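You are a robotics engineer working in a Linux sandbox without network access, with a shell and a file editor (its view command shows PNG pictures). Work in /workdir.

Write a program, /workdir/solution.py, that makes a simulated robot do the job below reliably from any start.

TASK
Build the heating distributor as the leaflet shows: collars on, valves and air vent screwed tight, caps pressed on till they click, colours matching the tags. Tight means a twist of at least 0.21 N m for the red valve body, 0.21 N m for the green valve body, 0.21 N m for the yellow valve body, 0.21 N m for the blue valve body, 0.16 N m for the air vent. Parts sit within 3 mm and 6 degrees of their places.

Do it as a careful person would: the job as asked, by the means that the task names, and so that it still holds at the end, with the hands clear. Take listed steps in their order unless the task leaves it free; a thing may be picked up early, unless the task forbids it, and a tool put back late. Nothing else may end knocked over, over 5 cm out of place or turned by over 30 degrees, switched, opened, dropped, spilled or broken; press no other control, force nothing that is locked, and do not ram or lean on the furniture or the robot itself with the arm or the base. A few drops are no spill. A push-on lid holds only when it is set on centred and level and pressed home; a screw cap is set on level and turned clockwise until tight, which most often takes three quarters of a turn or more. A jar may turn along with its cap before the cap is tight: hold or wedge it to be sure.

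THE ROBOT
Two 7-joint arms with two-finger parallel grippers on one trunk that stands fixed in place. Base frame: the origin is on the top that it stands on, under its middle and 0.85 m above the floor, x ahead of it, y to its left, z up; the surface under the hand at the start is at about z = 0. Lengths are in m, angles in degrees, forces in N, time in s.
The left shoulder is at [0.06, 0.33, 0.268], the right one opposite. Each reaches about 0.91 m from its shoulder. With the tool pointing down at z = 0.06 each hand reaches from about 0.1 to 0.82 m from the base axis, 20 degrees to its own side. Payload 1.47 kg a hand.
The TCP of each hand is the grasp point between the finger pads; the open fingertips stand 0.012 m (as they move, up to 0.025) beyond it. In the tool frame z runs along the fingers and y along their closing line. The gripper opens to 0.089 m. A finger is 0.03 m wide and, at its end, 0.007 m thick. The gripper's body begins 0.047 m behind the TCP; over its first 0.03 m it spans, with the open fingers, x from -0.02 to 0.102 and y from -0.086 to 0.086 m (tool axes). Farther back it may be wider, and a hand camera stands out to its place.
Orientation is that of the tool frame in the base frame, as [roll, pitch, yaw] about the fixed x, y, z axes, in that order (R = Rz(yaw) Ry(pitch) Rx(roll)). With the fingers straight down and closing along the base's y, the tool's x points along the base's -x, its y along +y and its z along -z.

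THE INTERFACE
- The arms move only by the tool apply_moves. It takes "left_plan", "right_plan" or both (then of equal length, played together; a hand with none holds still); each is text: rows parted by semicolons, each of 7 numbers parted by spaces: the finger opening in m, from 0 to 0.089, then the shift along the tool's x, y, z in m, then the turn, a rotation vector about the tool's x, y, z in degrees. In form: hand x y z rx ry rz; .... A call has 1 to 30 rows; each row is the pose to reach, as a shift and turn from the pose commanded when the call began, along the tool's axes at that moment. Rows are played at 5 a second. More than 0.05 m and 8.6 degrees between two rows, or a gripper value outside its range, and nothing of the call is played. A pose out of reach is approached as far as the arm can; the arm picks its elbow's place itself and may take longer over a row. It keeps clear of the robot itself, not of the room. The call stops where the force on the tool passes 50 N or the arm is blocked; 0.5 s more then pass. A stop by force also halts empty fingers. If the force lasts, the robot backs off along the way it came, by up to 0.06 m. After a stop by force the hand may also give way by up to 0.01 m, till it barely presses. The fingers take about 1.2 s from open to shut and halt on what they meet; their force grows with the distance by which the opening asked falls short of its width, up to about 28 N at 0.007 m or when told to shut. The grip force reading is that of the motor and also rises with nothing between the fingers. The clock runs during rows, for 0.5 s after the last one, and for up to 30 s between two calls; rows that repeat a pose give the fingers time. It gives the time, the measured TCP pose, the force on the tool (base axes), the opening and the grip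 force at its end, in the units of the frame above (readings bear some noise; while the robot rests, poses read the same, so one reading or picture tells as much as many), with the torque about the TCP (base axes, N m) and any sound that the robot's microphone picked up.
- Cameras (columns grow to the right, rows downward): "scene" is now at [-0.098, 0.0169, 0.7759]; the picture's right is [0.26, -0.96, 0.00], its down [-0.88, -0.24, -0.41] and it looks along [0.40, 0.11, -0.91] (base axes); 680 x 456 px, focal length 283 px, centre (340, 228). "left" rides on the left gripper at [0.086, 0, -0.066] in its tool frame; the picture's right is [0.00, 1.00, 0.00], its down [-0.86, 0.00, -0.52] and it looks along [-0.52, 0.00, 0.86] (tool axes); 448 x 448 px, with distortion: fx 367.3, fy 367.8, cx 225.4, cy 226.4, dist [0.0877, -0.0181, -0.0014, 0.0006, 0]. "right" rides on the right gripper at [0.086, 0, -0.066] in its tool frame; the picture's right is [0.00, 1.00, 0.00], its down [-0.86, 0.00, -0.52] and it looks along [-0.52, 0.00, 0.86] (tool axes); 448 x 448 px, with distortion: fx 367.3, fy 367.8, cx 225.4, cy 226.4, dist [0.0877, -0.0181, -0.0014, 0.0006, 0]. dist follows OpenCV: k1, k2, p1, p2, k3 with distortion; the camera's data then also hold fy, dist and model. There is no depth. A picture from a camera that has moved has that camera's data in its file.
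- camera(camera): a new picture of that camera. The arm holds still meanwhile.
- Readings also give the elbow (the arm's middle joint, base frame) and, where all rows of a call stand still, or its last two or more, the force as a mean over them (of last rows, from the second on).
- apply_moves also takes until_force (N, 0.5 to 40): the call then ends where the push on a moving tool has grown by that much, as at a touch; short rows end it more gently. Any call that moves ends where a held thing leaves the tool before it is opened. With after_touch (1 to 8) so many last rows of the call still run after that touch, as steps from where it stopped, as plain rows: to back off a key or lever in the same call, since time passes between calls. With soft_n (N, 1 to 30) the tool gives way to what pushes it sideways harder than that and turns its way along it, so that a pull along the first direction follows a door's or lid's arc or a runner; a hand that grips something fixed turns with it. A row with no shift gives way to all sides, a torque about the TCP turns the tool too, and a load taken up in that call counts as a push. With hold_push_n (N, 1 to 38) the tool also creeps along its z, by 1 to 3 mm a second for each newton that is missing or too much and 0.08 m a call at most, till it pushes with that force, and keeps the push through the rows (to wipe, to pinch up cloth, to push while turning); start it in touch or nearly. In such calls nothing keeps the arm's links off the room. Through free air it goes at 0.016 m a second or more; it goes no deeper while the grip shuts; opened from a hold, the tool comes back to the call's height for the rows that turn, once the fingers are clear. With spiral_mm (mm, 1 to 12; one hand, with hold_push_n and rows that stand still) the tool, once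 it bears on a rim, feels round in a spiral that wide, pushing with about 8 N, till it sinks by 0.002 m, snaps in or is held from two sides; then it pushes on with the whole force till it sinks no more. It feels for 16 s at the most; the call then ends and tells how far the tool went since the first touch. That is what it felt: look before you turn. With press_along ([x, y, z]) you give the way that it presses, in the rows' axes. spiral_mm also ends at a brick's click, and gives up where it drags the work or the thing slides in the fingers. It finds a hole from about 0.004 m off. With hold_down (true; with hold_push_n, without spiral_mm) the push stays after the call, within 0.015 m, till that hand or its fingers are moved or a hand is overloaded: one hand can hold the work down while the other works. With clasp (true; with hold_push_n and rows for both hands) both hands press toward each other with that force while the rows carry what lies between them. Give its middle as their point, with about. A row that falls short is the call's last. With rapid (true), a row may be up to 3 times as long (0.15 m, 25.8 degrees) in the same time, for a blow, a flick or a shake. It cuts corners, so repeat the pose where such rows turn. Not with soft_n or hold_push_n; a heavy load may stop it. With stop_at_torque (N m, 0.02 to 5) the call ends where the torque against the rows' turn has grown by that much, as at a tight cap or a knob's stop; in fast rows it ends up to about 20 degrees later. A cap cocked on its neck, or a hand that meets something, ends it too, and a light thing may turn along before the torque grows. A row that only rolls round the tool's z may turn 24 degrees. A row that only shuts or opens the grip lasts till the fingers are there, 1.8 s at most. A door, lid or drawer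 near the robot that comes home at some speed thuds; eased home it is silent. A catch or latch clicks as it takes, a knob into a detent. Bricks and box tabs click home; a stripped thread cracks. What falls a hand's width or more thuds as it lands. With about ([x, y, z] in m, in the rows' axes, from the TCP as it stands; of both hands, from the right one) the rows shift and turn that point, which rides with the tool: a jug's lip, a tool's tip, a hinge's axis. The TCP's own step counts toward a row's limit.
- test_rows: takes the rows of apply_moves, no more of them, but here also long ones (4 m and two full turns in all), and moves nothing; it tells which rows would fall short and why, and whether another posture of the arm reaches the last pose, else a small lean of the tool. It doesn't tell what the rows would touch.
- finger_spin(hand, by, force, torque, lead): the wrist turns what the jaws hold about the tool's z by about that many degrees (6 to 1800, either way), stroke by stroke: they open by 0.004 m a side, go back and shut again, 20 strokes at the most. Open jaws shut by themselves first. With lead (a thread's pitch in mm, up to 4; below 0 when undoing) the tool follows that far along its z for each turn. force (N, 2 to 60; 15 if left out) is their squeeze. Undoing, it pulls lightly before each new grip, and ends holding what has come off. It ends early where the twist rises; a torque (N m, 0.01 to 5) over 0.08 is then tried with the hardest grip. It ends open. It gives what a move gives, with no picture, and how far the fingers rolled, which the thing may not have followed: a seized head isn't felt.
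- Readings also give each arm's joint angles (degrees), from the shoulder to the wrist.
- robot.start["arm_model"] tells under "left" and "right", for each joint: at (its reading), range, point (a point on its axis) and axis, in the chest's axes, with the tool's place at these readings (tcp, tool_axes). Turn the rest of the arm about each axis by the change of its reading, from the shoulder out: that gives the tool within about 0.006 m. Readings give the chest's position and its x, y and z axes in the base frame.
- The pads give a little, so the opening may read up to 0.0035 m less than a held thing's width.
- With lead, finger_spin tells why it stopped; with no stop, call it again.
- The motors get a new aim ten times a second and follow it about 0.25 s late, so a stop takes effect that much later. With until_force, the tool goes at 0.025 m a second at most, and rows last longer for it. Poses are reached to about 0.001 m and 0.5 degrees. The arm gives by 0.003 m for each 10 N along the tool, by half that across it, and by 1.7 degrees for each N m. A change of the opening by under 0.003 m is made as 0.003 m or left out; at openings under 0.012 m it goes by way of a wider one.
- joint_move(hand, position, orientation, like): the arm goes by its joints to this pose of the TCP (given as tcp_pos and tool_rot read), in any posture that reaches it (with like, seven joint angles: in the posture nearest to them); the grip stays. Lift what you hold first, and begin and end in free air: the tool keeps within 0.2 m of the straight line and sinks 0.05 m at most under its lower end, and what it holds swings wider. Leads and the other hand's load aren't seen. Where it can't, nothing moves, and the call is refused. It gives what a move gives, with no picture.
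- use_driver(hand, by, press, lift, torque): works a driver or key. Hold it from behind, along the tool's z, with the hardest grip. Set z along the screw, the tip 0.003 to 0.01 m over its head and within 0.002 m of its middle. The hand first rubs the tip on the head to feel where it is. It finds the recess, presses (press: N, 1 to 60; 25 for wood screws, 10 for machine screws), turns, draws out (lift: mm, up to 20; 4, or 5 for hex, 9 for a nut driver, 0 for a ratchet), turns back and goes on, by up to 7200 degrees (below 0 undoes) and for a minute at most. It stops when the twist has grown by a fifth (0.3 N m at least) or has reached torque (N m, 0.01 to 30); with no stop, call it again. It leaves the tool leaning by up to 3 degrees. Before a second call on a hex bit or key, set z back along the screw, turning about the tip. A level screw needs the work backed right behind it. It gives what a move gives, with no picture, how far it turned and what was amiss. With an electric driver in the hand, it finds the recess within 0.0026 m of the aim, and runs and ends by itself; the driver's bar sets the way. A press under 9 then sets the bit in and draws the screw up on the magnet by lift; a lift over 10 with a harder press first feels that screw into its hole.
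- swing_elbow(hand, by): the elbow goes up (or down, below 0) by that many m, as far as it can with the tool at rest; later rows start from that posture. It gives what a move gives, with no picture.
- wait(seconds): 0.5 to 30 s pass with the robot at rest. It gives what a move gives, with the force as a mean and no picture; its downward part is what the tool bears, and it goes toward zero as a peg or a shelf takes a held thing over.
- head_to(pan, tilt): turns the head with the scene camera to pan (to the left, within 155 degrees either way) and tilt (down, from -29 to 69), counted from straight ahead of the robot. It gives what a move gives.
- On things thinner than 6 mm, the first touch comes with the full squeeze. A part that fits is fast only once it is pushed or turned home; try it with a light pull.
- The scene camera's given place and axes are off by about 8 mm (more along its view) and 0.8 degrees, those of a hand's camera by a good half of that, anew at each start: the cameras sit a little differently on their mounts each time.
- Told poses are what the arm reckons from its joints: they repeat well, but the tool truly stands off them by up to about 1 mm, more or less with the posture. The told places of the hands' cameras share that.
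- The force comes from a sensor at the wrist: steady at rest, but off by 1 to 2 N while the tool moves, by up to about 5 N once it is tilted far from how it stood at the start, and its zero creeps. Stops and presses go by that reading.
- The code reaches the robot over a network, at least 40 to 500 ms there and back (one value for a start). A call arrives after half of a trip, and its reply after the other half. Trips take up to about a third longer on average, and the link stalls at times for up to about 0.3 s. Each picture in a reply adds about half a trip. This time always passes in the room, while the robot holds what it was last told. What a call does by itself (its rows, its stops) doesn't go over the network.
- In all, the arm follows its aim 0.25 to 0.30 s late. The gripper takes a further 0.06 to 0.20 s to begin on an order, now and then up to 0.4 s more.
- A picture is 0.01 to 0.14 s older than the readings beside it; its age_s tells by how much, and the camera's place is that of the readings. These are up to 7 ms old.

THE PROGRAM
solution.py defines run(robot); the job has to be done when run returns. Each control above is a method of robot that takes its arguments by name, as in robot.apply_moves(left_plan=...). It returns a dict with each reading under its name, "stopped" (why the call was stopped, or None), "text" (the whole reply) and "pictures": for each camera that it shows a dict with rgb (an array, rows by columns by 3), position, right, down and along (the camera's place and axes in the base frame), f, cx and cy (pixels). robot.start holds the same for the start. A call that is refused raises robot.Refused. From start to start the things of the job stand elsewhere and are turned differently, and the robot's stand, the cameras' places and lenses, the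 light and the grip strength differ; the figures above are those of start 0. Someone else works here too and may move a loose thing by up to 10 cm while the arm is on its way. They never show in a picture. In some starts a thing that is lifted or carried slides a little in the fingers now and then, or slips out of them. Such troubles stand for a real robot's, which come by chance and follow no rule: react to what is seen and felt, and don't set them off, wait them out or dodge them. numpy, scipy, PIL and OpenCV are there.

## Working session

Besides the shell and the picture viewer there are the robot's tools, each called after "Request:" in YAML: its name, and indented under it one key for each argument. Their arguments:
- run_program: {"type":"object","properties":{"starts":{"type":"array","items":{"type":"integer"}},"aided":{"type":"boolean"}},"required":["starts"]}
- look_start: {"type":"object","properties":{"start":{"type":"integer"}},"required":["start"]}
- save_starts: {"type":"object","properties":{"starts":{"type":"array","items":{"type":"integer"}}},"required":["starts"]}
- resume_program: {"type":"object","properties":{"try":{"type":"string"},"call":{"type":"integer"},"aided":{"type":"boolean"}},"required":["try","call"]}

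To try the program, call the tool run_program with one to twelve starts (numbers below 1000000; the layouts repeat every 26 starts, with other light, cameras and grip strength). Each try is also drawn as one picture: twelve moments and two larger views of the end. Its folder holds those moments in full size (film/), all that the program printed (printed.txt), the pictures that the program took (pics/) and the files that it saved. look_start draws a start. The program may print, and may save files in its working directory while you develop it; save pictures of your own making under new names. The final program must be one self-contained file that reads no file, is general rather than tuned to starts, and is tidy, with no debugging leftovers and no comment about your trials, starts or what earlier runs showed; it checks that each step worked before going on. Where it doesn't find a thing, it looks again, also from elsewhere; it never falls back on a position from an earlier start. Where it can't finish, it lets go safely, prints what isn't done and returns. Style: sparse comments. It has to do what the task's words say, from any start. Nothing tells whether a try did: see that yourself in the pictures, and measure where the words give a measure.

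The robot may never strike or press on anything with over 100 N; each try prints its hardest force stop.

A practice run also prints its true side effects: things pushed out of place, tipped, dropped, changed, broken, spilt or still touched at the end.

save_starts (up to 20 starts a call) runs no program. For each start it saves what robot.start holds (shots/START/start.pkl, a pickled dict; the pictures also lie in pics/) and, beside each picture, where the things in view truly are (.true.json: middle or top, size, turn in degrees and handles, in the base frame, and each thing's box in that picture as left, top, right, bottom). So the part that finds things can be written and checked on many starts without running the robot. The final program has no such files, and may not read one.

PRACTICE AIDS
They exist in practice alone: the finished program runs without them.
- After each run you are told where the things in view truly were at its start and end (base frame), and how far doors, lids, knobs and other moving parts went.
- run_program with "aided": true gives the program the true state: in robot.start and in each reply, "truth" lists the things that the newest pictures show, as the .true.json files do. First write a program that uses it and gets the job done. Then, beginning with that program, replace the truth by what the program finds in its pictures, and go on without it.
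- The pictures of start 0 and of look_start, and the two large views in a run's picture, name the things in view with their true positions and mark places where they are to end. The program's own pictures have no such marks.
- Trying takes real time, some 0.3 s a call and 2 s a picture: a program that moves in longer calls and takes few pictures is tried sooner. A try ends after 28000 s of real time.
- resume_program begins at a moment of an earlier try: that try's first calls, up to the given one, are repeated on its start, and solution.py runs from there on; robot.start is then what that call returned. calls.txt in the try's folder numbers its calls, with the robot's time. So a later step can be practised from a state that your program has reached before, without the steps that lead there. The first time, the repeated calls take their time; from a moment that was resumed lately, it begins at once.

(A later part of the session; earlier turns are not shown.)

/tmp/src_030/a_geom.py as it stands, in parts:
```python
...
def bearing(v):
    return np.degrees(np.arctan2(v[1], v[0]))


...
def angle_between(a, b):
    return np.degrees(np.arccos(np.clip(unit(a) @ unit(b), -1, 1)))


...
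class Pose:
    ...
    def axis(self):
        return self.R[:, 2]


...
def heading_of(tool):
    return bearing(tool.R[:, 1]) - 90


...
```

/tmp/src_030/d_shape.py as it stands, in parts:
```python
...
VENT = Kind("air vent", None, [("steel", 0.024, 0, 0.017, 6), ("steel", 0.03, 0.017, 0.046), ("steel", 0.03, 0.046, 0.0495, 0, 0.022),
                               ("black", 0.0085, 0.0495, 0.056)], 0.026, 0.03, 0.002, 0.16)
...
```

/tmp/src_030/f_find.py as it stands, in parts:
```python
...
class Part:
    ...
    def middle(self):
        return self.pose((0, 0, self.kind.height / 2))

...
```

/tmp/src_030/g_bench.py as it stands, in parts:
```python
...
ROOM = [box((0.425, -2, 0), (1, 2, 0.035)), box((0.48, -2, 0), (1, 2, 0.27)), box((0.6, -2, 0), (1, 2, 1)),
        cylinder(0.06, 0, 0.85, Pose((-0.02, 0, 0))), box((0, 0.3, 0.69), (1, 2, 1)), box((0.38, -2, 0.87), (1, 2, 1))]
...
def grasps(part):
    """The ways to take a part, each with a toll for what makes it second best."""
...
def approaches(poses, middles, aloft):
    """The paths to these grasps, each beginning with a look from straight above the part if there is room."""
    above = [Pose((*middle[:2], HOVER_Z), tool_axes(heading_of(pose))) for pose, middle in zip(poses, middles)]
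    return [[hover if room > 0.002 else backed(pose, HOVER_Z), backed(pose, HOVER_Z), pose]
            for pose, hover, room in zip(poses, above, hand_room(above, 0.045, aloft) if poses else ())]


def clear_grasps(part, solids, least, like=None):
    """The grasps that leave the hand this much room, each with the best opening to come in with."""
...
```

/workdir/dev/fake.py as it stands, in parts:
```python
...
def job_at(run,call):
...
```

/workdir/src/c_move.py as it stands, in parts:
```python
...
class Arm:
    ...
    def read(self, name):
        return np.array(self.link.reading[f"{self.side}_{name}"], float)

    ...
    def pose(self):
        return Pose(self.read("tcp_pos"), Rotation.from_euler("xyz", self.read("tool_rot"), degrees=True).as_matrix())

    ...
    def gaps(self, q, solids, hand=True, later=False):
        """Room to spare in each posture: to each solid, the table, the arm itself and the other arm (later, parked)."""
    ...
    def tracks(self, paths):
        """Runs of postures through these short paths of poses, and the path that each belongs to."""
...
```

View /workdir/runs/032_start48/pics/526_right.png

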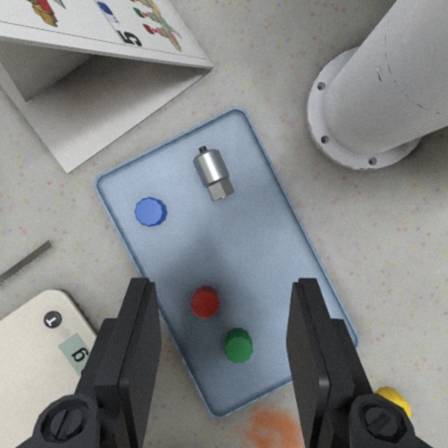

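```bash
cd /workdir && cat /tmp/t12.py; cat dev/mkresume.py; cat dev/dry.py | head -80
```

```text
exec(open('/workdir/dev/lib.py').read())
run=sys.argv[1]; calls=list(map(int,sys.argv[2:])); ims=[]
for m in metas(run):
    if m['call'] in calls:
        v=view_of(run,m); b=Bench(); b.bar=Pose(*m['bar']); b.trays=[Pose(*t) for t in m['trays']]; b.seats=leaflet_seats(COLOURS)
        for s,(n,x,z,st) in zip(b.seats,m['seats']): s.z,s.state=z,st
        K={k.name:k for k in (COLLAR,VENT,*VALVES.values(),*CAPS.values())}; b.parts=[Part(K[n],Pose(*p),me) for n,p,me in m['parts']]
        known=list(b.parts); F=b.note(v)
        print(m['call'],[(f.kind.name,f.middle.round(3).tolist(),f.pose.axis.round(1).tolist(),round(f.merit,2)) for f in F],'known',[(f.kind.name,f.middle.round(3).tolist(),round(f.merit,2)) for f in known if f.kind.sort!='cap'])
        ims.append(overlay(v,[(f.kind.shape,f.pose) for f in F],1))
sheet(ims,3)
"""mkresume.py RUN CALL [extra files]: dev build that carries on from that call with the state logged there"""
import sys,pickle,base64,subprocess,glob,os
run,call=sys.argv[1],int(sys.argv[2]); M=[]
with open(f'/workdir/runs/{run}/meta.pkl','rb') as f:
    while True:
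        try: M.append(pickle.load(f))
        except Exception: break
before=[m for m in M if m['call']<=call]; after=[m for m in M if m['call']>call]
m=dict(before[-1]); m['seats']=after[0]['seats'] if after else m['seats']; m.pop('truth')
m['mounts']={x['cam']:(x['fix'],x['measured']) for x in M if x['call']<=max(call,60)}
m['model']=pickle.load(open(f"/workdir/shots/{int(run.split('start')[1])%26}/start.pkl",'rb'))['arm_model']
open('/tmp/xr.py','w').write(f'''
import base64
_M=pickle.loads(base64.b64decode({base64.b64encode(pickle.dumps(m))!r}))
_li=Link.__init__
def _li2(self,robot):
    robot.start.setdefault("arm_model",_M["model"]); _li(self,robot)
Link.__init__=_li2
def _stock(job):
    m,b=_M,job.bench; K={{k.name:k for k in (COLLAR,VENT,*VALVES.values(),*CAPS.values())}}
    for a in job.arms:
        fix,a.mount.measured=m["mounts"][a.side]; a.mount.fix=Pose(*fix); a.opening=a.width
    b.bar=Pose(*m["bar"]); b.trays=[Pose(*t) for t in m["trays"]]; b.tags=[n.split()[0] for n,*_ in m["seats"][4:8]]; b.seats=leaflet_seats(b.tags)
    for s,(n,x,z,st) in zip(b.seats,m["seats"]): s.z,s.state=z,st
    b.parts=[Part(K[n],Pose(*p),me) for n,p,me in m["parts"]]; job.lost=b.bar.p; job.busy={{a for a in job.arms if a.side==m["cam"]}}
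Job.take_stock=_stock
''')
subprocess.run(['python3','/workdir/build.py','dev','/tmp/xr.py',*sys.argv[3:]])
"""kinematic dry run: dry.py layouts... ; no vision, no physics"""
exec(open('/workdir/dev/fake.py').read())
import json,io
STOP_AT_TROUBLE=lambda t: False
def world(s,rng):
    T={}
    for f in glob.glob(f'/workdir/shots/{s}/pics/*.true.json'):
        d=json.load(open(f)); d=d if isinstance(d,list) else d.get('things',d)
        for t in d: T[(t['name'],tuple(t['centre']))]=t
    t=[t for t in T.values() if 'distributor' in t['name']][0]; bar=on_table(*t['centre'][:2],t['yaw']); parts=[]
    def make(k,c,yaw,lying): return Part(k,Pose(c,turn(Z,yaw)@turn(Y,90 if lying else 0))@Pose((0,0,-k.height/2)),0.5)
    for t in T.values():
        k=kind_of(t['name'])
        if k: parts.append(make(k,vec(*t['centre']),t.get('yaw',0)+180*rng.integers(2),bool(k.pitch) and t['centre'][2]<0.022))
    trays=[]
    for grp in (('collar','valve'),('cap','air vent')):
        P=np.array([p.middle for p in parts if p.kind.sort in grp]); best=None
        for yaw in range(80,101,2):
            L=P@turn(Z,yaw); half=(L.max(0)-L.min(0))[:2]/2; slack=(TRAY_HALF-half).min()
            if best is None or slack>best[0]: best=(slack,Pose(turn(Z,yaw)@((L.max(0)+L.min(0))/2)*vec(1,1,0),turn(Z,yaw)))
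        trays.append(best[1])
    for k,n in [(COLLAR,4),(VENT,1)]+[(k,1) for k in (*VALVES.values(),*CAPS.values())]:
        while sum(p.kind is k for p in parts)<n:
            c=trays[k.sort in('cap','air vent')](vec(*(rng.uniform(-1,1,2)*(TRAY_HALF-0.035)),0)); c[2]=0.004+(k.width/2 if k.pitch else k.height/2)
            if all(flat_distance(c,p.middle)>0.05 for p in parts): parts.append(make(k,c,rng.uniform(0,360),bool(k.pitch)))
    return bar,trays,parts
def dry(s,seed=0,change=None):
    rng=np.random.default_rng(seed); r=FakeRobot(s); job=Job(r); b=job.bench; bar,trays,parts=world(s,rng)
    tags=[COLOURS[i] for i in rng.permutation(4)]
    class V:
        def block(self,x): pass
    for a in job.arms: a.look=lambda:V()
    def stock():
        job.sweep(0.27,(-0.5,-0.28,-0.06,0.14,0.36,0.58,0.78)); b.bar,b.trays,b.tags=bar,trays,tags
        for arm in job.nearest(job.nearest(b.bar.p)[0].chain.shoulder*-1):
            if flat_distance(arm.chain.shoulder,b.bar.p)<0.66:
                side=np.sign(arm.chain.shoulder[1]); out=bearing(b.bar.p-arm.chain.shoulder); n=0
                for h,d,dip in ((-75,0.27,75),(-15,0.23,58),(45,0.23,60),(105,0.27,80),(160,0.27,70),(15,0.32,85)):
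                    if n<4: n+=bool(job.peer(arm,b.bar.p+TUBE_Z*Z,d,dip,out+side*h+vec(-15,0,15)))
                arm.mount.measured=n>=3
        b.seats,job.lost,b.parts=leaflet_seats(tags),bar.p,parts
        if change: change(job,rng)
    job.take_stock=stock; job.review=lambda v:list(b.parts); b.follow_bar=lambda v:True; b.inspect=lambda v,seat:DONE
    globals()['measure_held']=lambda a,v,l:True
    cur={}
    take=Job.take
    def mytake(plan,least):
        g0=Arm.grip
        def grip(o):
            if o==0: r.minw=plan.part.kind.girth; 
            g0(plan.arm,o)
        return take(job,plan,least)

    for a in job.arms:
        def feel(point,slow,force,along=None,a=a):
            a.slide(Pose(point,a.pose.R)); return False
        a.feel=feel
        def grip(o,a=a):
            if o==0:
                f=sys._getframe(1).f_locals; r.minw=f['grasp'].width if 'grasp' in f else f['seat'].kind.girth if 'seat' in f else 0
            Arm.grip(a,o)
            if o: r.minw=0
        a.grip=grip
    def set_on(arm,seat):
        tool=arm.pose; arm.slide(tool+(seat.start-tool(arm.held.pose.p)[2])*Z); seat.state,arm.held=SET_ON,None; return True
    job.set_on=set_on; arcs=[]
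    def screw(arm,seat):
        job.regrip(arm,seat,seat.kind.hold+0.001,seat.kind.girth+0.009,330); a1=arm.arc(b.solids(seat.x),seat.kind.girth+0.009); seat.z=seat.home
        job.regrip(arm,seat,0.006 if seat.kind is not VENT else VENT.hold,0.04,0); a2=arm.arc(b.solids(seat.x),0.04); arcs.append((int(a1[1]-a1[0]),int(a2[1]-a2[0]))); arm.grip(0.04)
    job.screw=screw; job.press=lambda arm,seat:None
    def search(kinds): raise SystemError('search')
    job.search=search
    global LOG; LOG=io.StringIO(); t0=time.process_time(); so=sys.stdout; sys.stdout=io.StringIO()
    try: job.build(); job.leave(); end='ok' if all(x.state==DONE for x in b.seats) else 'UNDONE'
    except (Trouble,SystemError) as e: end='FAIL '+str(e)
    finally: out=sys.stdout.getvalue(); sys.stdout=so
    L=LOG.getvalue().splitlines()
    print(s,end,[a.side for a in job.arms if a.mount.measured],'cpu',round(time.process_time()-t0),'moves',r.n,'puts',sum('  put' in l for l in L),'arcs',arcs,[l[8:-7] for l in L if 'TROUBLE' in l][:4],'FAKE' in out and 'REACH %d'%out.count('FAKE') or '',flush=True)
    return job,L
if __name__=='__main__':
```

```bash
cd /workdir && cat src/c_move.py
```

```text
Way = namedtuple("Way", "cost index pose posture")


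class Arm:
    """One arm: its readings, its clearances and its moves."""

    WEIGHTS = vec(1, 1, 1, 0.8, 0.6, 0.6, 0.25)

    def __init__(self, link, side):
        self.link, self.side = link, side
        self.chain = Chain(link.robot.start["arm_model"][side], np.array(link.reading["chest position"]))
        self.opening, self.mount = OPEN, Mount()
        self.held = self.other = None
        self.gripped = 0
        self.random = np.random.default_rng(0)
        self.parked = np.concatenate(self.chain.balls(np.r_[PARKED, 0][None], BODY_BALLS), 1)

    def read(self, name):
        return np.array(self.link.reading[f"{self.side}_{name}"], float)

    @property
    def pose(self):
        return Pose(self.read("tcp_pos"), Rotation.from_euler("xyz", self.read("tool_rot"), degrees=True).as_matrix())

    @property
    def q(self):
        q, there = self.chain.solve(self.pose, [self.read("joint angles")], 4)
        return q[0] if there[0] else self.read("joint angles")

    @property
    def balls(self):
        return np.concatenate(self.chain.balls(self.read("joint angles")[None], BODY_BALLS), 1)

    @property
    def load(self):
        return self.held.balls(0.016) if self.held else np.zeros((0, 4))

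    @property
    def width(self):
        return float(self.read("opening"))

    @property
    def holds_upright(self):
        return (self.pose @ self.held.pose).axis[2] > 0.9

    @property
    def lost_hold(self):
        return self.held is not None and self.width < 0.5 * self.gripped

    @property
    def weight(self):
        return -self.read("contact_force")[2]

    @property
    def twist(self):
        """The torque against a clockwise turn, seen from above."""
        return self.read("ft_torque")[2]

    def gaps(self, q, solids, hand=True, later=False):
        """Room to spare in each posture: to each solid, the table, the arm itself and the other arm (later, parked)."""
        tool = np.vstack([hand_balls(self.width), self.load])
        links = self.chain.balls(q, np.vstack([BODY_BALLS, tool[::4]]))
        arm = np.concatenate(links[1:6], 1)
        gaps = [clearances(arm, solids) - 0.012, (arm[..., 2] - arm[..., 3]).min(1) - 0.025,
                ball_gap(np.concatenate(links[4:], 1), np.concatenate(links[:2], 1)) - 0.008,
                ball_gap(np.concatenate([arm, links[6]], 1), self.other.parked if later else self.other.balls) - 0.022]
        if hand:
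            gaps.append(clearances(self.chain.balls(q, tool)[6], solids))
        return np.vstack(gaps)

    def awkwardness(self, q):
        slack = np.minimum(q - self.chain.limits[:, 0], self.chain.limits[:, 1] - q)
        return (2 * np.maximum(18 - slack, 0).sum(1) + 2 * np.maximum(20 - q[:, 5], 0)
                + np.maximum(np.abs(q[:, [1, 2, 4]]) - (70, 70, 80), 0).sum(1))

    def tracks(self, paths):
        """Runs of postures through these short paths of poses, and the path that each belongs to."""
        tries = int(np.clip(400 // len(paths), 5, 20))
        index = np.repeat(np.arange(len(paths)), tries)
        q = vec(0, -35, 0, 120, 0, 85, 0) + np.outer(self.random.uniform(-75, 75, len(index)), (1, 0, -0.8, 0, -0.5, 0, 0))
        q += self.random.normal(size=q.shape) * (10, 20, 10, 10, 15, 10, 80)
        q[:, 0] += vec(*(bearing(path[0].p - self.chain.shoulder) for path in paths))[index] * self.chain.axes[0, 2]
        q[::tries], track = self.q, []
        for poses in zip(*paths):
            aim = Pose(vec(*(pose.p for pose in poses))[index], vec(*(pose.R for pose in poses))[index])
            solved, there = self.chain.solve(aim, q)
            if track:
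                there &= np.abs(solved - q).max(1) < 70
            track, index, q = [t[there] for t in track + [solved]], index[there], solved[there]
            if not len(q):
                break
        return track, index

    def strain(self, paths, solids):
        """What each path would cost at a later time; infinite where the arm can't run through it."""
        costs = np.full(len(paths), np.inf)
        track, index = self.tracks(paths) if paths else ([], [])
        if len(index):
            gap = np.min([self.gaps(q, solids, hand=False, later=True) for q in track], (0, 1))
            cost = np.max([self.awkwardness(q) for q in track], 0) + 2500 * np.maximum(0.025 - gap, 0)
            np.minimum.at(costs, index[gap > 0], cost[gap > 0])
        return costs

    def ways(self, paths, solids, aloft, tolls=0):
        """Clear ways to run through one of these paths, cheapest first.

        The first pose of a path has to be clear of aloft, the others of solids."""
        track, index = self.tracks(paths) if paths else ([], [])
        if not len(index):
            return []
        cost = (np.linalg.norm((track[0] - self.q) * self.WEIGHTS, axis=1) * 0.3 + np.broadcast_to(tolls, len(paths))[index]
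                + np.max([self.awkwardness(q) for q in track], 0))
        ways = []
        for rows in np.array_split(np.argsort(cost), len(cost) // 60 + 1):
            gap = np.min([self.gaps(q[rows], solids, hand=False) for q in track], (0, 1))
            free = (gap > 0) & (self.gaps(track[0][rows], aloft) > 0).all(0)
            ways += [Way(cost[i] + 2500 * max(0.025 - g, 0), index[i], paths[index[i]][0], track[0][i])
                     for i, g in zip(rows[free], gap[free])]
            if len(ways) >= 25:
                break
        return sorted(ways, key=lambda way: way.cost)

    def can_follow(self, path, solids):
        """Whether straight moves lead from here through these poses, with the arm clear."""
        q = self.q[None]
        for pose in path:
            before, (q, there) = q, self.chain.solve(pose, q)
            if not there[0] or np.abs(q - before).max() > 70 or self.gaps(q, solids, hand=False).min() < -0.006:
                return False
        return True

    def raised(self, q, rise):
        pose = self.chain.pose(q)
        higher, there = self.chain.solve(pose + rise * Z, [q])
        return higher[0] if there[0] else q

    def route(self, goal, solids, effort):
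        """Postures to pass on the way; nothing is neared more than it is at either end."""
        start = self.q
        least = np.minimum(self.gaps(vec(start, goal), solids).min(1) - 0.002, 0.006 if effort else 0.012)
        least[:len(solids)] = np.minimum(least[:len(solids)], 0.012 - 0.0001 * effort)

        def passable(*stops):
            legs = (np.linspace(a, b, int(np.abs((b - a) * self.WEIGHTS).max() / 2.5) + 3) for a, b in zip(stops, stops[1:]))
            return all((self.gaps(leg, solids).min(1) > least).all() for leg in legs)

        if passable(start, goal):
            return [goal]
        heights, trees = [self.chain.pose(q).p[2] for q in (start, goal)], ([[start]], [[goal]])
        for level in np.minimum(max(heights) + vec(0, 0.04, 0.09, 0.16), 0.36):
            up, over = (self.raised(q, level - z) for q, z in zip((start, goal), heights))
            if passable(start, up) and passable(over, goal):
                if passable(up, over):
                    return [up, over, goal]
                trees[0].append([start, up])
                trees[1].append([goal, over])
        # Random steps grow from both ends until two of them can be joined.
        for count in range(effort):
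            grown, facing = trees[count % 2], trees[1 - count % 2]
            path = grown[self.random.integers(len(grown))]
            steps = path[-1] + (facing[0][0] - path[-1]) * self.random.uniform(-0.1, 0.5, (12, 1)) + self.random.normal(size=(12, 7)) * 14
            steps = np.clip(steps, self.chain.limits[:, 0] + 10, self.chain.limits[:, 1] - 10)
            step = steps[np.argmax(self.gaps(steps, solids).T.clip(max=0.03).sum(1))]
            if passable(path[-1], step):
                grown.append(path + [step])
                other = min(facing, key=lambda other: np.linalg.norm((other[-1] - step) * self.WEIGHTS))
                if passable(step, other[-1]):
                    return (grown[-1] + other[::-1])[::-1 if count % 2 else 1][1:]
        return None

    def travel(self, ways, solids):
        """Goes to the start of the first way that can be got to, and returns that way."""
        for effort, way in product((0, 40, 200), ways[:3] + ways[3:24:4]):
            route = self.route(way.posture, solids, effort)
            if route is None:
                continue
            here, stops = self.q, []
            for q in route:
                pieces = int(np.ceil((np.abs((q - here) * self.WEIGHTS).max() - 0.5) / 60))
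                stops += list(np.linspace(here, q, pieces + 1)[1:])
                here = q
            try:
                for i, q in enumerate(stops):
                    self.swing(way.pose if i == len(stops) - 1 else self.chain.pose(q), q)
                return way
            except Refusal:
                continue
        raise Trouble(f"no clear way for the {self.side} arm")

    def swing(self, pose, posture):
        if self.link.call("joint_move", hand=self.side, position=pose.p.tolist(), like=posture.tolist(),
                          orientation=Rotation.from_matrix(pose.R).as_euler("xyz", degrees=True).tolist())["stopped"]:
            raise Trouble(f"the {self.side} arm was stopped on its way")

    def play(self, rows, **options):
        """Rows of opening, shift and turn; tells whether the call ended early."""
        plan = ";".join(" ".join(f"{v:.5f}" for v in row) for row in rows)
        self.opening = rows[-1][0]
        return bool(self.link.call("apply_moves", **{f"{self.side}_plan": plan}, **options)["stopped"])

    def slide(self, pose, step=0.02, opening=None, **options):
        """A straight move of the tool; tells whether it was stopped."""
        offset = self.pose.inverse @ pose
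        spin = rotvec(offset.R)
        count = int(np.clip(np.ceil(max(np.linalg.norm(offset.p) / step, np.linalg.norm(spin) / 7)), 1, 30))
        opening = self.opening if opening is None else opening
        return self.play([np.r_[opening, offset.p * k, spin * k] for k in np.arange(1, count + 1) / count], **options)

    def is_at(self, pose, within, degrees):
        here = self.pose
        return np.linalg.norm(pose.p - here.p) < within and turn_between(here, pose) < degrees

    def settle(self, pose, opening=None, within=0.0008):
        for attempt in range(3):
            if self.is_at(pose, within, 0.7) and (attempt or opening is None):
                return
            if self.slide(pose + 0.35 * bool(attempt) * (self.pose.p - pose.p), 0.015, opening):
                raise Trouble(f"the {self.side} hand met something")
        if not self.is_at(pose, 0.003, 3):
            raise Trouble(f"the {self.side} hand fell short")

    def feel(self, point, slow, force, along=-Z):
        """Lines up with the point and moves towards it, slowly over the last stretch; tells whether it touched."""
        pose = self.pose
        length = max((point - pose.p) @ along, 0.002)
        slow = min(slow, length)
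        left = np.r_[np.linspace(length, slow, int(np.ceil((length - slow) / 0.03)) + 1)[1:],
                     np.linspace(slow, 0, int(np.clip(np.ceil(slow / 0.002), 1, 22)) + 1)[1:]]
        shifts = pose.inverse(point - np.outer(left, along))
        return self.play([np.r_[self.opening, shift, 0, 0, 0] for shift in shifts], until_force=force)

    def rise(self, z):
        pose = self.pose
        if pose.p[2] < z - 0.002 and self.slide(pose + (z - pose.p[2]) * Z, 0.025):
            raise Trouble(f"the {self.side} hand was stopped as it rose")

    def arc(self, solids, opening):
        """How far the hand can roll back and ahead from where it is."""
        rolls = np.arange(-330, 331, 10)
        q = self.q + np.outer(rolls * np.sign(self.chain.axes[6] @ self.chain.tool.axis), np.eye(7)[6])
        *links, hand = self.chain.balls(q, hand_balls(opening))
        body = hand[:, -len(BODY_BALLS):]
        gap = np.min([clearance(hand, solids), ball_gap(body, np.concatenate(links[:2], 1)), ball_gap(body, self.other.balls) - 0.008], 0)
        barred = (np.abs(q[:, 6]) > self.chain.limits[6, 1] - 12) | (gap < min(0.001, gap[rolls == 0][0] - 0.001))
        return rolls[barred & (rolls < 0)].max(initial=-340) + 10, rolls[barred & (rolls > 0)].min(initial=340) - 10

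    def roll(self, degrees, step=23, **options):
        angles = np.linspace(0, degrees, int(np.ceil(abs(degrees) / step)) + 1)[1:]
        return len(angles) > 0 and self.play([(self.opening, 0, 0, 0, 0, 0, angle) for angle in angles], **options)

    def grip(self, opening):
        self.play([np.r_[opening, np.zeros(6)]])

    def look(self):
        view = View(self.link.call("camera", camera=self.side)["pictures"][self.side], self.mount)
        view.block(moved_balls(self.pose, finger_balls(self.width)))
        if not self.held:
            view.block(np.vstack([self.other.balls[0], self.chain.links[0]]))
        return view


class Link:
    """Calls the robot and keeps its latest readings and what it heard."""

    def __init__(self, robot):
        self.robot, self.reading, self.heard = robot, robot.start, ""

    def call(self, name, **arguments):
        try:
            reply = getattr(self.robot, name)(**arguments)
        except self.robot.Refused as refusal:
            raise Refusal(f"{name} was refused: {refusal}") from None
        if "left_tcp_pos" in reply:
            self.reading = reply
        self.heard += " ".join(line for line in reply["text"].splitlines() if line.startswith("heard"))
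        return reply
```

```bash
cd /workdir && cat dev/fake.py | head -60; cat dev/lib.py; cat src/b_arm.py
```

```text
exec(open('/workdir/dev/lib.py').read())
LOG=sys.stdout
class FakeRobot:
    class Refused(Exception): pass
    def __init__(self,start):
        self.start=pickle.load(open(f'/workdir/shots/{start}/start.pkl','rb')); self.r=dict(self.start); self.r['text']=''; self.r['stopped']=None
        self.ch={s:Chain(self.start['arm_model'][s],np.array(self.start['chest position'])) for s in ('left','right')}; self.n=0
    def put(self,side,q,opening=None):
        p=self.ch[side].pose(np.array(q,float)); self.r=dict(self.r)
        self.r.update({f'{side}_joint angles':list(q),f'{side}_tcp_pos':p.p,f'{side}_tool_rot':Rotation.from_matrix(p.R).as_euler('xyz',degrees=True)})
        if opening is not None: self.r[f'{side}_opening']=opening
        self.n+=1
        return self.r
    def joint_move(self,hand,position,orientation,like): return self.put(hand,like)
    def apply_moves(self,left_plan=None,right_plan=None,**k):
        side='left' if left_plan else 'right'; ch=self.ch[side]; q=np.array(self.r[f'{side}_joint angles'],float); p0=ch.pose(q)
        for row in (left_plan or right_plan).split(';'):
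            x=vec(*map(float,row.split())); qq,ok=ch.solve(p0@nudge(x[1:]),[q]); q=qq[0]
        if not ok[0]:
            aim=p0@nudge(x[1:]); seeds=q+np.random.default_rng(0).normal(size=(30,7))*8; qq,ok=ch.solve(aim,seeds)
            if ok.any(): q=min(qq[ok],key=lambda z:np.abs(z-q).max()); ok=[True]
        if not ok[0]: print('FAKE: out of reach',[f.f_code.co_name for f in map(sys._getframe,range(3,7))],q.round(),p0.p.round(3),x[1:].round(3),file=LOG); print('FAKE')
        return self.put(side,q,max(x[0],self.minw))
    minw=0.03
def job_at(run,call):
    s=int(run.split('start')[1])%26
    m=[m for m in metas(run) if m['call']<=call][-1]; r=FakeRobot(s); job=Job(r); b=job.bench
    for a in job.arms: job.link.reading=r.put(a.side,m['q'][a.side],m['opening']); a.mount.measured=True
    b.bar=Pose(*m['bar']); b.trays=[Pose(*t) for t in m['trays']]
    b.tags=[n.split()[0] for n,*_ in m['seats'][4:8]]; b.seats=leaflet_seats(b.tags)
    for s_,(n,x,z,st) in zip(b.seats,m['seats']): s_.z,s_.state=z,st
    b.parts=[Part(K[n],Pose(*p),me) for n,p,me in m['parts']]
    job.busy={a for a in job.arms if a.side==m['cam']}
    return job,r,m
import pickle,glob,sys,time,os
PARTS=[f for f in sorted(glob.glob('/workdir/src/*.py'))]
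for _f in PARTS: exec(compile(open(_f).read(),_f,'exec'))
def load(run,fixed=False):
    P=pickle.load(open(f'/workdir/runs/{run}/pics.pkl','rb')); M={c:Mount() for c in ('left','right','scene')}; V=[]
    for p in P:
        v=View(p,M[p['cam']]); v.tag,v.cam,v.truth=p['tag'],p['cam'],p.get('truth') or []
        if p['cam']!='scene':
            tool=Pose(*p['tool']) if 'tool' in p else v.told@Pose(CAMERA_AT,np.array([[0,1,0],[-0.8557,0,-0.5174],CAMERA_ALONG]).T).inverse
            v.tool=tool; v.block(moved_balls(tool,finger_balls(p.get('opening',0.089))))
        V.append(v)
    if fixed:
        for c,(p,R,m) in pickle.load(open('/workdir/dev/gt.pkl','rb'))[run]['fix'].items(): M[c].fix,M[c].measured=Pose(p,R),m
    return V,M
def truths(V):
    T={}
    for v in V:
        for t in v.truth: T[(t['name'],tuple(t['centre']))]=t
    return list(T.values())
def true_bar(V):
    t=[t for t in truths(V) if 'distributor' in t['name']][0]; return Pose(vec(*t['centre'])*vec(1,1,0),turn(Z,t['yaw']))
def overlay(view,items,sc=2,base=None):
    im=cv2.resize(view.rgb if base is None else base,None,fx=sc,fy=sc,interpolation=cv2.INTER_CUBIC).copy()
    for shape,pose in items:
        loc=view.pose.inverse@pose; pts,st=shape.outline(loc.inverse.p)
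        if not len(pts): continue
        uv=view.pixels(loc(pts)); ok=view.shows(uv)
        for u in uv[ok]: cv2.circle(im,tuple(np.round(((u+0.5)*sc-0.5)*16).astype(int).tolist()),12,(255,0,255),-1,cv2.LINE_AA,4)
    return im
def sheet(ims,cols,out='/tmp/m.png',sc=1):
    H=max(i.shape[0] for i in ims);W=max(i.shape[1] for i in ims); rows=(len(ims)+cols-1)//cols
    M=np.zeros((rows*H,cols*W,3),np.uint8)
    for k,i in enumerate(ims): M[k//cols*H:k//cols*H+i.shape[0],k%cols*W:k%cols*W+i.shape[1]]=i if i.ndim==3 else i[...,None]
    if sc!=1: M=cv2.resize(M,None,fx=sc,fy=sc,interpolation=cv2.INTER_AREA)
    cv2.imwrite(out,M[...,::-1])
RUNS=['010_start0','010_start13']+[f'011_start{s}' for s in (2,3,5,7,9,11,16,20)]
def kind_of(name):
    if 'collar' in name: return COLLAR
    if 'air vent' in name: return VENT
    if 'valve body' in name: return VALVES[name.split()[0]]
    if 'valve cap' in name: return CAPS[name.split()[0]]
def calib(V,M,sel=lambda v:v.tag=='bar'):
    bar=true_bar(V); S=Shape(bar_prisms(COLOURS))
    for cam in ('left','right'):
        vs=[v for v in V if sel(v) and v.cam==cam]
        if len(vs)<3: continue
        place=lambda x:[(v.told@nudge(x[3:])).inverse@Pose(bar.p+(x[0],x[1],0),turn(Z,x[2])@bar.R) for v in vs]
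        x=fit(S,vs,place,[.005,.005,2,.004,.004,.008,.4,.4,.4],(8,6,4,3,2,1.5,1,1)); M[cam].fix=nudge(x[3:]); M[cam].measured=True
def crop(view,p,items,r=0.045,size=300):
    uv=view.project(p); k=view.focal[0]/view.pose.inverse(p)[2]; sc=size/(2*r*k)
    A=np.array([[sc,0,size/2-sc*uv[0]],[0,sc,size/2-sc*uv[1]]]); im=cv2.warpAffine(view.rgb,A,(size,size),flags=cv2.INTER_CUBIC)
    for shape,pose in items:
        loc=view.pose.inverse@pose; pts,st=shape.outline(loc.inverse.p)
        if len(pts):
            for u in view.pixels(loc(pts)): cv2.circle(im,tuple(np.round((A@np.r_[u,1])*16).astype(int).tolist()),12,(255,0,255),-1,cv2.LINE_AA,4)
    return im
LOG=open('/dev/null','w'); CALLS=[0]
KINDS=[COLLAR,VENT,*VALVES.values(),*CAPS.values()]; K={k.name:k for k in KINDS}
def metas(run):
    out=[]
    with open(f'/workdir/runs/{run}/meta.pkl','rb') as f:
        while True:
            try: out.append(dict(pickle.load(f),n=len(out)))
            except Exception: return out
import functools,json
@functools.cache
def _place(f): return np.array(json.load(open(f[:-4]+'.json'))['position'])
def view_of(run,m,ms=None):
    files=sorted(glob.glob(f'/workdir/runs/{run}/pics/*_*.png'),key=lambda f:int(os.path.basename(f).split('_')[0]))
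    f=min((x for x in files if x.endswith(m['cam']+'.png')),key=lambda x:(np.abs(_place(x)-m['pic']['position']).max()>2e-4,abs(files.index(x)-m['n']-1)))
    mount=Mount(); mount.fix=Pose(*m['fix']); mount.measured=m['measured']
    v=View(dict(m['pic'],rgb=cv2.imread(f)[...,::-1].copy()),mount); v.tool=Pose(*m['tool']); v.block(moved_balls(v.tool,finger_balls(m['opening']))); return v
# ---------------------------------------------------------------- the robot

OPEN = 0.089
CAMERA_AT = vec(0.086, 0, -0.066)
CAMERA_ALONG = vec(-0.5174, 0, 0.8557)
CAMERA_DIP = 58.85
PARKED = vec(11, -34, -42, 116, -22, 90)


class Trouble(Exception):
    """A step did not work out; the caller looks again and tries anew."""


class Refusal(Trouble):
    """The robot declined a call, and nothing moved."""


class Impasse(Exception):
    """The job can't be finished."""


def fingertip(opening):
    """How far the fingertips stand beyond the TCP."""
    return np.interp(opening, [0, 0.03, 0.045, 0.06, OPEN], [0.025, 0.025, 0.0238, 0.0215, 0.0125])


def finger_balls(opening):
    tip, inner = fingertip(opening), opening / 2
    balls = []
    for side in (-1, 1):
        for x in (-0.0135, -0.0068, 0, 0.0068, 0.0135):
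            for out, back in ((0.0015, 0.0015), (0.0055, 0.0015), (0.0035, 0.008), (0.0105, 0.0145)):
                balls.append((x, side * (inner + out), tip - back, 0.002 if back != 0.008 else 0.004))
        for x in (-0.009, 0, 0.009):
            balls += [(x, side * (inner + 0.006), tip - back, 0.0075) for back in (0.02, 0.03, 0.04)]
        knuckle = vec(0, side * (inner + 0.011), tip - 0.046)
        elbow = vec(0, side * (0.046 + 0.37 * opening), -0.046 - 0.22 * opening)
        balls += [(*(knuckle + k * (elbow - knuckle)), 0.013) for k in (0, 0.33, 0.66, 1)]
    return np.array(balls)


BODY_BALLS = np.array(
    [(0, y, -0.068, 0.027) for y in (-0.03, -0.01, 0.01, 0.03)]
    + [(0, y, z, r) for y in (-0.018, 0.018) for z, r in ((-0.095, 0.038), (-0.125, 0.042))]
    + [(0, 0, z, 0.047) for z in (-0.155, -0.185)]
    + [(x, y, z, 0.012) for x, z in ((0.094, -0.066), (0.102, -0.080), (0.078, -0.075), (0.087, -0.089))
       for y in (-0.011, 0.011)]
    + [(0.07, 0, -0.098, 0.012), (0.05, 0, -0.112, 0.012)]
    + [(-0.051, y, z, 0.014) for y in (-0.011, 0.011) for z in (-0.087, -0.107)])


def hand_balls(opening):
    return np.vstack([finger_balls(opening), BODY_BALLS])


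def hand_room(poses, opening, solids):
    """The hand's least gap to the solids and to the table, at each pose."""
    hand = hand_balls(opening)
    centres = hand[:, :3] @ vec(*(pose.R.T for pose in poses)) + vec(*(pose.p for pose in poses))[:, None]
    balls = np.concatenate([centres, np.broadcast_to(hand[:, 3:], (len(poses), len(hand), 1))], 2)
    return np.minimum(clearance(balls, solids), (balls[..., 2] - hand[:, 3])[:, hand[:, 3] > 0.01].min(1) - 0.008)


def backed(pose, z):
    """The tool drawn back along its fingers to this height."""
    return pose + pose.axis * (z - pose.p[2]) / pose.axis[2]


def look_pose(target, distance, heading, dip):
    R = tool_axes(heading, dip - CAMERA_DIP)
    return Pose(target - R @ (distance * CAMERA_ALONG + CAMERA_AT), R)


class Chain:
    """Kinematics and outline of one arm, for many postures at once."""

    def __init__(self, model, chest):
        self.q0, self.limits = np.array(model["at"]), np.array(model["range"])
        self.points, self.axes = np.array(model["point"]) + chest, unit(np.array(model["axis"]))
        self.tool = Pose(model["tcp"] + chest, Rotation.from_matrix(np.array(model["tool_axes"]).T).as_matrix())
        self.cross = np.cross(self.axes[:, None], -np.eye(3)[None])
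        shoulder, _, upper, elbow, wrist, _, flange = self.points
        a = self.axes
        fore = wrist + a[4] * ((elbow - wrist) @ a[4])
        hand = flange + a[6] * ((wrist - flange) @ a[6])

        def along(p, q, radius, steps, side=np.zeros(3)):
            return [(*(p + k * (q - p) + out * side), radius) for k, out in steps]

        # The joint housings stand out to one side, the opposite one on the left arm.
        side = -np.sign(shoulder[1]) * a
        self.links = [np.array(link) for link in (
            along(shoulder * vec(1, 1, 0), shoulder, 0.058, [(k, 0) for k in (0.1, 0.28, 0.46, 0.64, 0.82, 1)]),
            along(shoulder, upper, 0.056, [(0, 0.04), (0, 0.095), (0.2, 0.08), (0.4, 0.04), (0.55, 0), (0.75, 0)], side[1]),
            along(upper, elbow, 0.054, [(0.3, 0), (1, 0), (1, 0.02)], -side[3]),
            along(elbow, fore, 0.05, [(0, 0.07), (0.6, 0.07)], -side[3])
            + along(fore, wrist, 0.052, [(0.1, 0.045), (0.22, 0.01), (0.36, 0), (0.5, 0)], -side[3]),
            along(fore, wrist, 0.046, [(0.62, 0), (0.74, 0.025), (0.87, 0.055), (1, 0.06)], side[5]),
            along(wrist, hand, 0.05, [(0, 0), (0.5, 0), (1, 0)]) + along(hand, flange, 0.047, [(0.45, 0)]))]
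        self.shoulder = shoulder

    def frames(self, q):
        R, t = np.broadcast_to(np.eye(3), (len(q), 3, 3)), np.zeros((len(q), 3))
        frames = []
        for point, K, a in zip(self.points, self.cross, np.radians(q - self.q0).T[:, :, None, None]):
            joint = R @ point + t
            R = R @ (np.eye(3) + np.sin(a) * K + (1 - np.cos(a)) * (K @ K))
            t = joint - R @ point
            frames.append((R, t, joint))
        return frames

    def tool_at(self, frames):
        R, t, _ = frames[-1]
        return R @ self.tool.p + t, R @ self.tool.R

    def pose(self, q):
        p, R = self.tool_at(self.frames(q[None]))
        return Pose(p[0], R[0])

    def solve(self, pose, seeds, rounds=40):
        """Postures near the seeds, and which of them reach the pose (one for all, or one for each)."""
        q = np.array(seeds, float)
        aim_p, aim_R = np.broadcast_to(pose.p, (len(q), 3)), np.broadcast_to(pose.R, (len(q), 3, 3))
        off = np.ones(len(q), bool)
        for _ in range(rounds):
            rows = np.flatnonzero(off)
            frames = self.frames(q[rows])
            p, R = self.tool_at(frames)
            error = np.c_[aim_p[rows] - p, 0.3 * Rotation.from_matrix(aim_R[rows] @ R.transpose(0, 2, 1)).as_rotvec()]
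            off[rows] = np.linalg.norm(error, axis=1) > 5e-4
            if not off.any():
                break
            axes = np.stack([f[0] @ a for f, a in zip(frames, self.axes)], 1)
            arms = p[:, None] - np.stack([f[2] for f in frames], 1)
            J = np.concatenate([np.cross(axes, arms), 0.3 * axes], 2)
            step = np.degrees(J @ np.linalg.solve(J.transpose(0, 2, 1) @ J + 2e-4 * np.eye(6), error[:, :, None]))[..., 0]
            q[rows] += step * np.minimum(1, 25 / (np.abs(step).max(1, keepdims=True) + 1e-9))
            q[:, 6] = wrap(q[:, 6])
            q[:, :6] = np.clip(q[:, :6], self.limits[:6, 0] + 4, self.limits[:6, 1] - 4)
        return q, ~off & (np.abs(q[:, 6]) < self.limits[6, 1] - 4)

    def balls(self, q, tool_balls):
        """The balls of each link and, last, those of the hand."""
        frames = self.frames(q)
        placed = []
        for (R, t, _), link in zip(frames, self.links + [moved_balls(self.tool, tool_balls)]):
            centres = link[:, :3] @ R.transpose(0, 2, 1) + t[:, None]
            placed.append(np.concatenate([centres, np.broadcast_to(link[:, 3:], (len(q), len(link), 1))], 2))
        return placed
```

```bash
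cd /workdir && export OMP_NUM_THREADS=1 OPENBLAS_NUM_THREADS=1 && cat > /tmp/t20.py <<'EOF'
exec(open('/workdir/dev/fake.py').read())
job,r,m=job_at('032_start48',476); b=job.bench
print([t.p.round(3) for t in b.trays],[bearing(t.R[:,0]).round() for t in b.trays])
print([(p.kind.name,p.middle.round(3).tolist(),p.pose.axis.round(2).tolist()) for p in b.parts])
part=[p for p in b.parts if p.kind is VENT][0]; arm=job.arms[1]
for least in (0.0015,-0.001):
    solids=b.solids(part,fringe=least>0)
    G=clear_grasps(part,solids,least); print('least',least,len(G),'of',len(list(grasps(part))))
    for g in G:
        path=approaches([g.pose],[part.middle],b.aloft)
        track,index=arm.tracks(path)
        s=''
        if len(index):
            gp=np.array([arm.gaps(q,solids,hand=False) for q in track]).min(0)
            ga=arm.gaps(track[0],b.aloft)
            best=np.argmax(np.minimum(gp.min(0),ga.min(0)))
            s=f'path {gp[:,best].min():.3f} row {gp[:,best].argmin()}/{len(gp)} aloft {ga[:,best].min():.3f} row {ga[:,best].argmin()}/{len(ga)}'
        print(round(g.toll),g.flips,round(g.width,3),'head',round(heading_of(g.pose)),'tilt',round(angle_between(g.pose.axis,-Z)),'room',round(g.room,4),len(index),s)
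print(len(b.aloft), len(ROOM))
EOF
python3 /tmp/t20.py; sed -n 1,134p src/a_geom.py
```

```text
[array([ 0.275, -0.281,  0.   ]), array([0.286, 0.39 , 0.   ])] [np.float64(82.0), np.float64(94.0)]
[('blue cap', [0.309, -0.373, 0.017], [0.0, 0.0, 1.0]), ('green cap', [0.315, -0.205, 0.017], [0.0, 0.0, 1.0]), ('red cap', [0.317, -0.263, 0.017], [0.0, 0.0, 1.0]), ('yellow cap', [0.22, -0.061, 0.013], [0.0, 0.0, 1.0])]
"""Builds the heating distributor: collars, valve bodies, air vent, caps."""
from collections import namedtuple
from functools import cached_property
from itertools import permutations, product

import cv2
import numpy as np
from scipy.spatial.transform import Rotation

# ---------------------------------------------------------------- geometry

X, Y, Z = np.eye(3)
DOWN = np.diag([-1.0, 1.0, -1.0])


def vec(*values):
    return np.array(values, float)


def unit(v):
    return v / (np.linalg.norm(v, axis=-1, keepdims=True) + 1e-12)


def turn(axis, degrees):
    return Rotation.from_rotvec(np.multiply(axis, degrees), degrees=True).as_matrix()


def rotvec(R):
    return Rotation.from_matrix(R).as_rotvec(degrees=True)


def bearing(v):
    return np.degrees(np.arctan2(v[1], v[0]))


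def wrap(angle, period=360):
    return (angle + period / 2) % period - period / 2


def angle_between(a, b):
    return np.degrees(np.arccos(np.clip(unit(a) @ unit(b), -1, 1)))


def aligning(a, b):
    """The least turn that takes one direction to the other."""
    return turn(unit(np.cross(a, b)), angle_between(a, b))


def flat_distance(a, b):
    return np.hypot(a[0] - b[0], a[1] - b[1])


class Pose:
    def __init__(self, p=(0, 0, 0), R=np.eye(3)):
        self.p, self.R = np.array(p, float), np.array(R, float)

    def __matmul__(self, other):
        return Pose(self.p + self.R @ other.p, self.R @ other.R)

    def __call__(self, points):
        return np.asarray(points) @ self.R.T + self.p

    def __add__(self, shift):
        return Pose(self.p + shift, self.R)

    @property
    def inverse(self):
        return Pose(-self.p @ self.R, self.R.T)

    @property
    def axis(self):
        return self.R[:, 2]


def turn_between(a, b):
    return np.degrees(np.arccos(np.clip(((a.R * b.R).sum() - 1) / 2, -1, 1)))


def tool_axes(heading, tilt=0.0, lean=0.0):
    """Fingers down, the camera looking towards heading; a positive tilt raises the camera."""
    return turn(Z, heading) @ turn(Y, tilt) @ turn(X, lean) @ DOWN


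def heading_of(tool):
    return bearing(tool.R[:, 1]) - 90


# A box or, if round, a cylinder about its z.
Solid = namedtuple("Solid", "pose half round")


def box(low, high, frame=Pose()):
    low, high = vec(*low), vec(*high)
    return Solid(frame @ Pose((low + high) / 2), (high - low) / 2, False)


def cylinder(radius, z0, z1, frame):
    return Solid(frame @ Pose((0, 0, (z0 + z1) / 2)), vec(radius, radius, (z1 - z0) / 2), True)


def clearances(balls, solids):
    """The gap between each solid and each set of balls (sets, balls, x y z radius)."""
    gaps = np.full((len(solids), len(balls)), 0.05)
    low, high = (balls[..., :3] - balls[..., 3:]).min(1), (balls[..., :3] + balls[..., 3:]).max(1)
    for gap, solid in zip(gaps, solids):
        reach = np.abs(solid.pose.R) @ solid.half + 0.03
        sets = np.flatnonzero(((low < solid.pose.p + reach) & (high > solid.pose.p - reach)).all(1))
        if not len(sets):
            continue
        which, near = np.nonzero((np.abs(balls[sets, :, :3] - solid.pose.p) < reach + balls[sets, :, 3:]).all(2))
        which, near = sets[which], balls[sets[which], near]
        d = np.abs((near[:, :3] - solid.pose.p) @ solid.pose.R)
        if solid.round:
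            d = np.c_[np.hypot(d[:, 0], d[:, 1]) - solid.half[0], d[:, 2] - solid.half[2]]
        else:
            d = d - solid.half
        distance = np.linalg.norm(np.maximum(d, 0), axis=1) + np.minimum(d.max(1), 0)
        np.minimum.at(gap, which, distance - near[:, 3])
    return gaps


def clearance(balls, solids):
    return clearances(balls, solids).min(0)


def ball_gap(a, b):
    d = np.linalg.norm(a[:, :, None, :3] - b[:, None, :, :3], axis=-1)
    return (d - a[:, :, None, 3] - b[:, None, :, 3]).min((1, 2))


def moved_balls(pose, balls):
    return np.c_[pose(balls[:, :3]), balls[:, 3]]

Traceback (most recent call last):
  File "/tmp/t20.py", line 5, in <module>
    part=[p for p in b.parts if p.kind is VENT][0]; arm=job.arms[1]
         ~~~~~~~~~~~~~~~~~~~~~~~~~~~~~~~~~~~~~~^^^
IndexError: list index out of range
```

```bash
cd /workdir && export OMP_NUM_THREADS=1 OPENBLAS_NUM_THREADS=1 && sed -i "s/^part=\[p for p in b.parts if p.kind is VENT\]\[0\]; /b.note(view_of('032_start48',m)); part=[p for p in b.parts if p.kind is VENT][0]; print(part.middle,part.pose.axis); /" /tmp/t20.py && python3 /tmp/t20.py
```

```text
[array([ 0.275, -0.281,  0.   ]), array([0.286, 0.39 , 0.   ])] [np.float64(82.0), np.float64(94.0)]
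[('blue cap', [0.309, -0.373, 0.017], [0.0, 0.0, 1.0]), ('green cap', [0.315, -0.205, 0.017], [0.0, 0.0, 1.0]), ('red cap', [0.317, -0.263, 0.017], [0.0, 0.0, 1.0]), ('yellow cap', [0.22, -0.061, 0.013], [0.0, 0.0, 1.0])]
[ 0.23208355 -0.36982412  0.019     ] [-1.94680687e-01 -9.80866673e-01  2.22044605e-16]
least 0.0015 10 of 52
110 False 0.03 head -101 tilt 0 room 0.007 0 
119 False 0.03 head -101 tilt 0 room 0.007 0 
125 False 0.03 head -101 tilt 15 room 0.007 0 
129 False 0.03 head -101 tilt 0 room 0.0045 0 
132 False 0.03 head -101 tilt 0 room 0.007 0 
134 False 0.03 head -101 tilt 15 room 0.007 0 
134 False 0.03 head -101 tilt 15 room 0.007 0 
142 False 0.03 head -101 tilt 0 room 0.007 0 
143 False 0.03 head -101 tilt 15 room 0.007 0 
147 False 0.03 head -101 tilt 0 room 0.0057 0 
least -0.001 13 of 52
110 False 0.03 head -101 tilt 0 room 0.007 0 
119 False 0.03 head -101 tilt 0 room 0.007 0 
125 False 0.03 head -101 tilt 15 room 0.007 0 
129 False 0.03 head -101 tilt 0 room 0.0045 0 
132 False 0.03 head -101 tilt 0 room 0.007 0 
134 False 0.03 head -101 tilt 15 room 0.007 0 
134 False 0.03 head -101 tilt 15 room 0.007 0 
142 False 0.03 head -101 tilt 0 room 0.007 0 
143 False 0.03 head -101 tilt 15 room 0.007 0 
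147 False 0.03 head -101 tilt 0 room 0.0057 0 
189 False 0.03 head 79 tilt 15 room 0.0014 0 
216 False 0.03 head -101 tilt 0 room 0.0009 0 
240 False 0.03 head -101 tilt 0 room -0.001 0 
8 6
```

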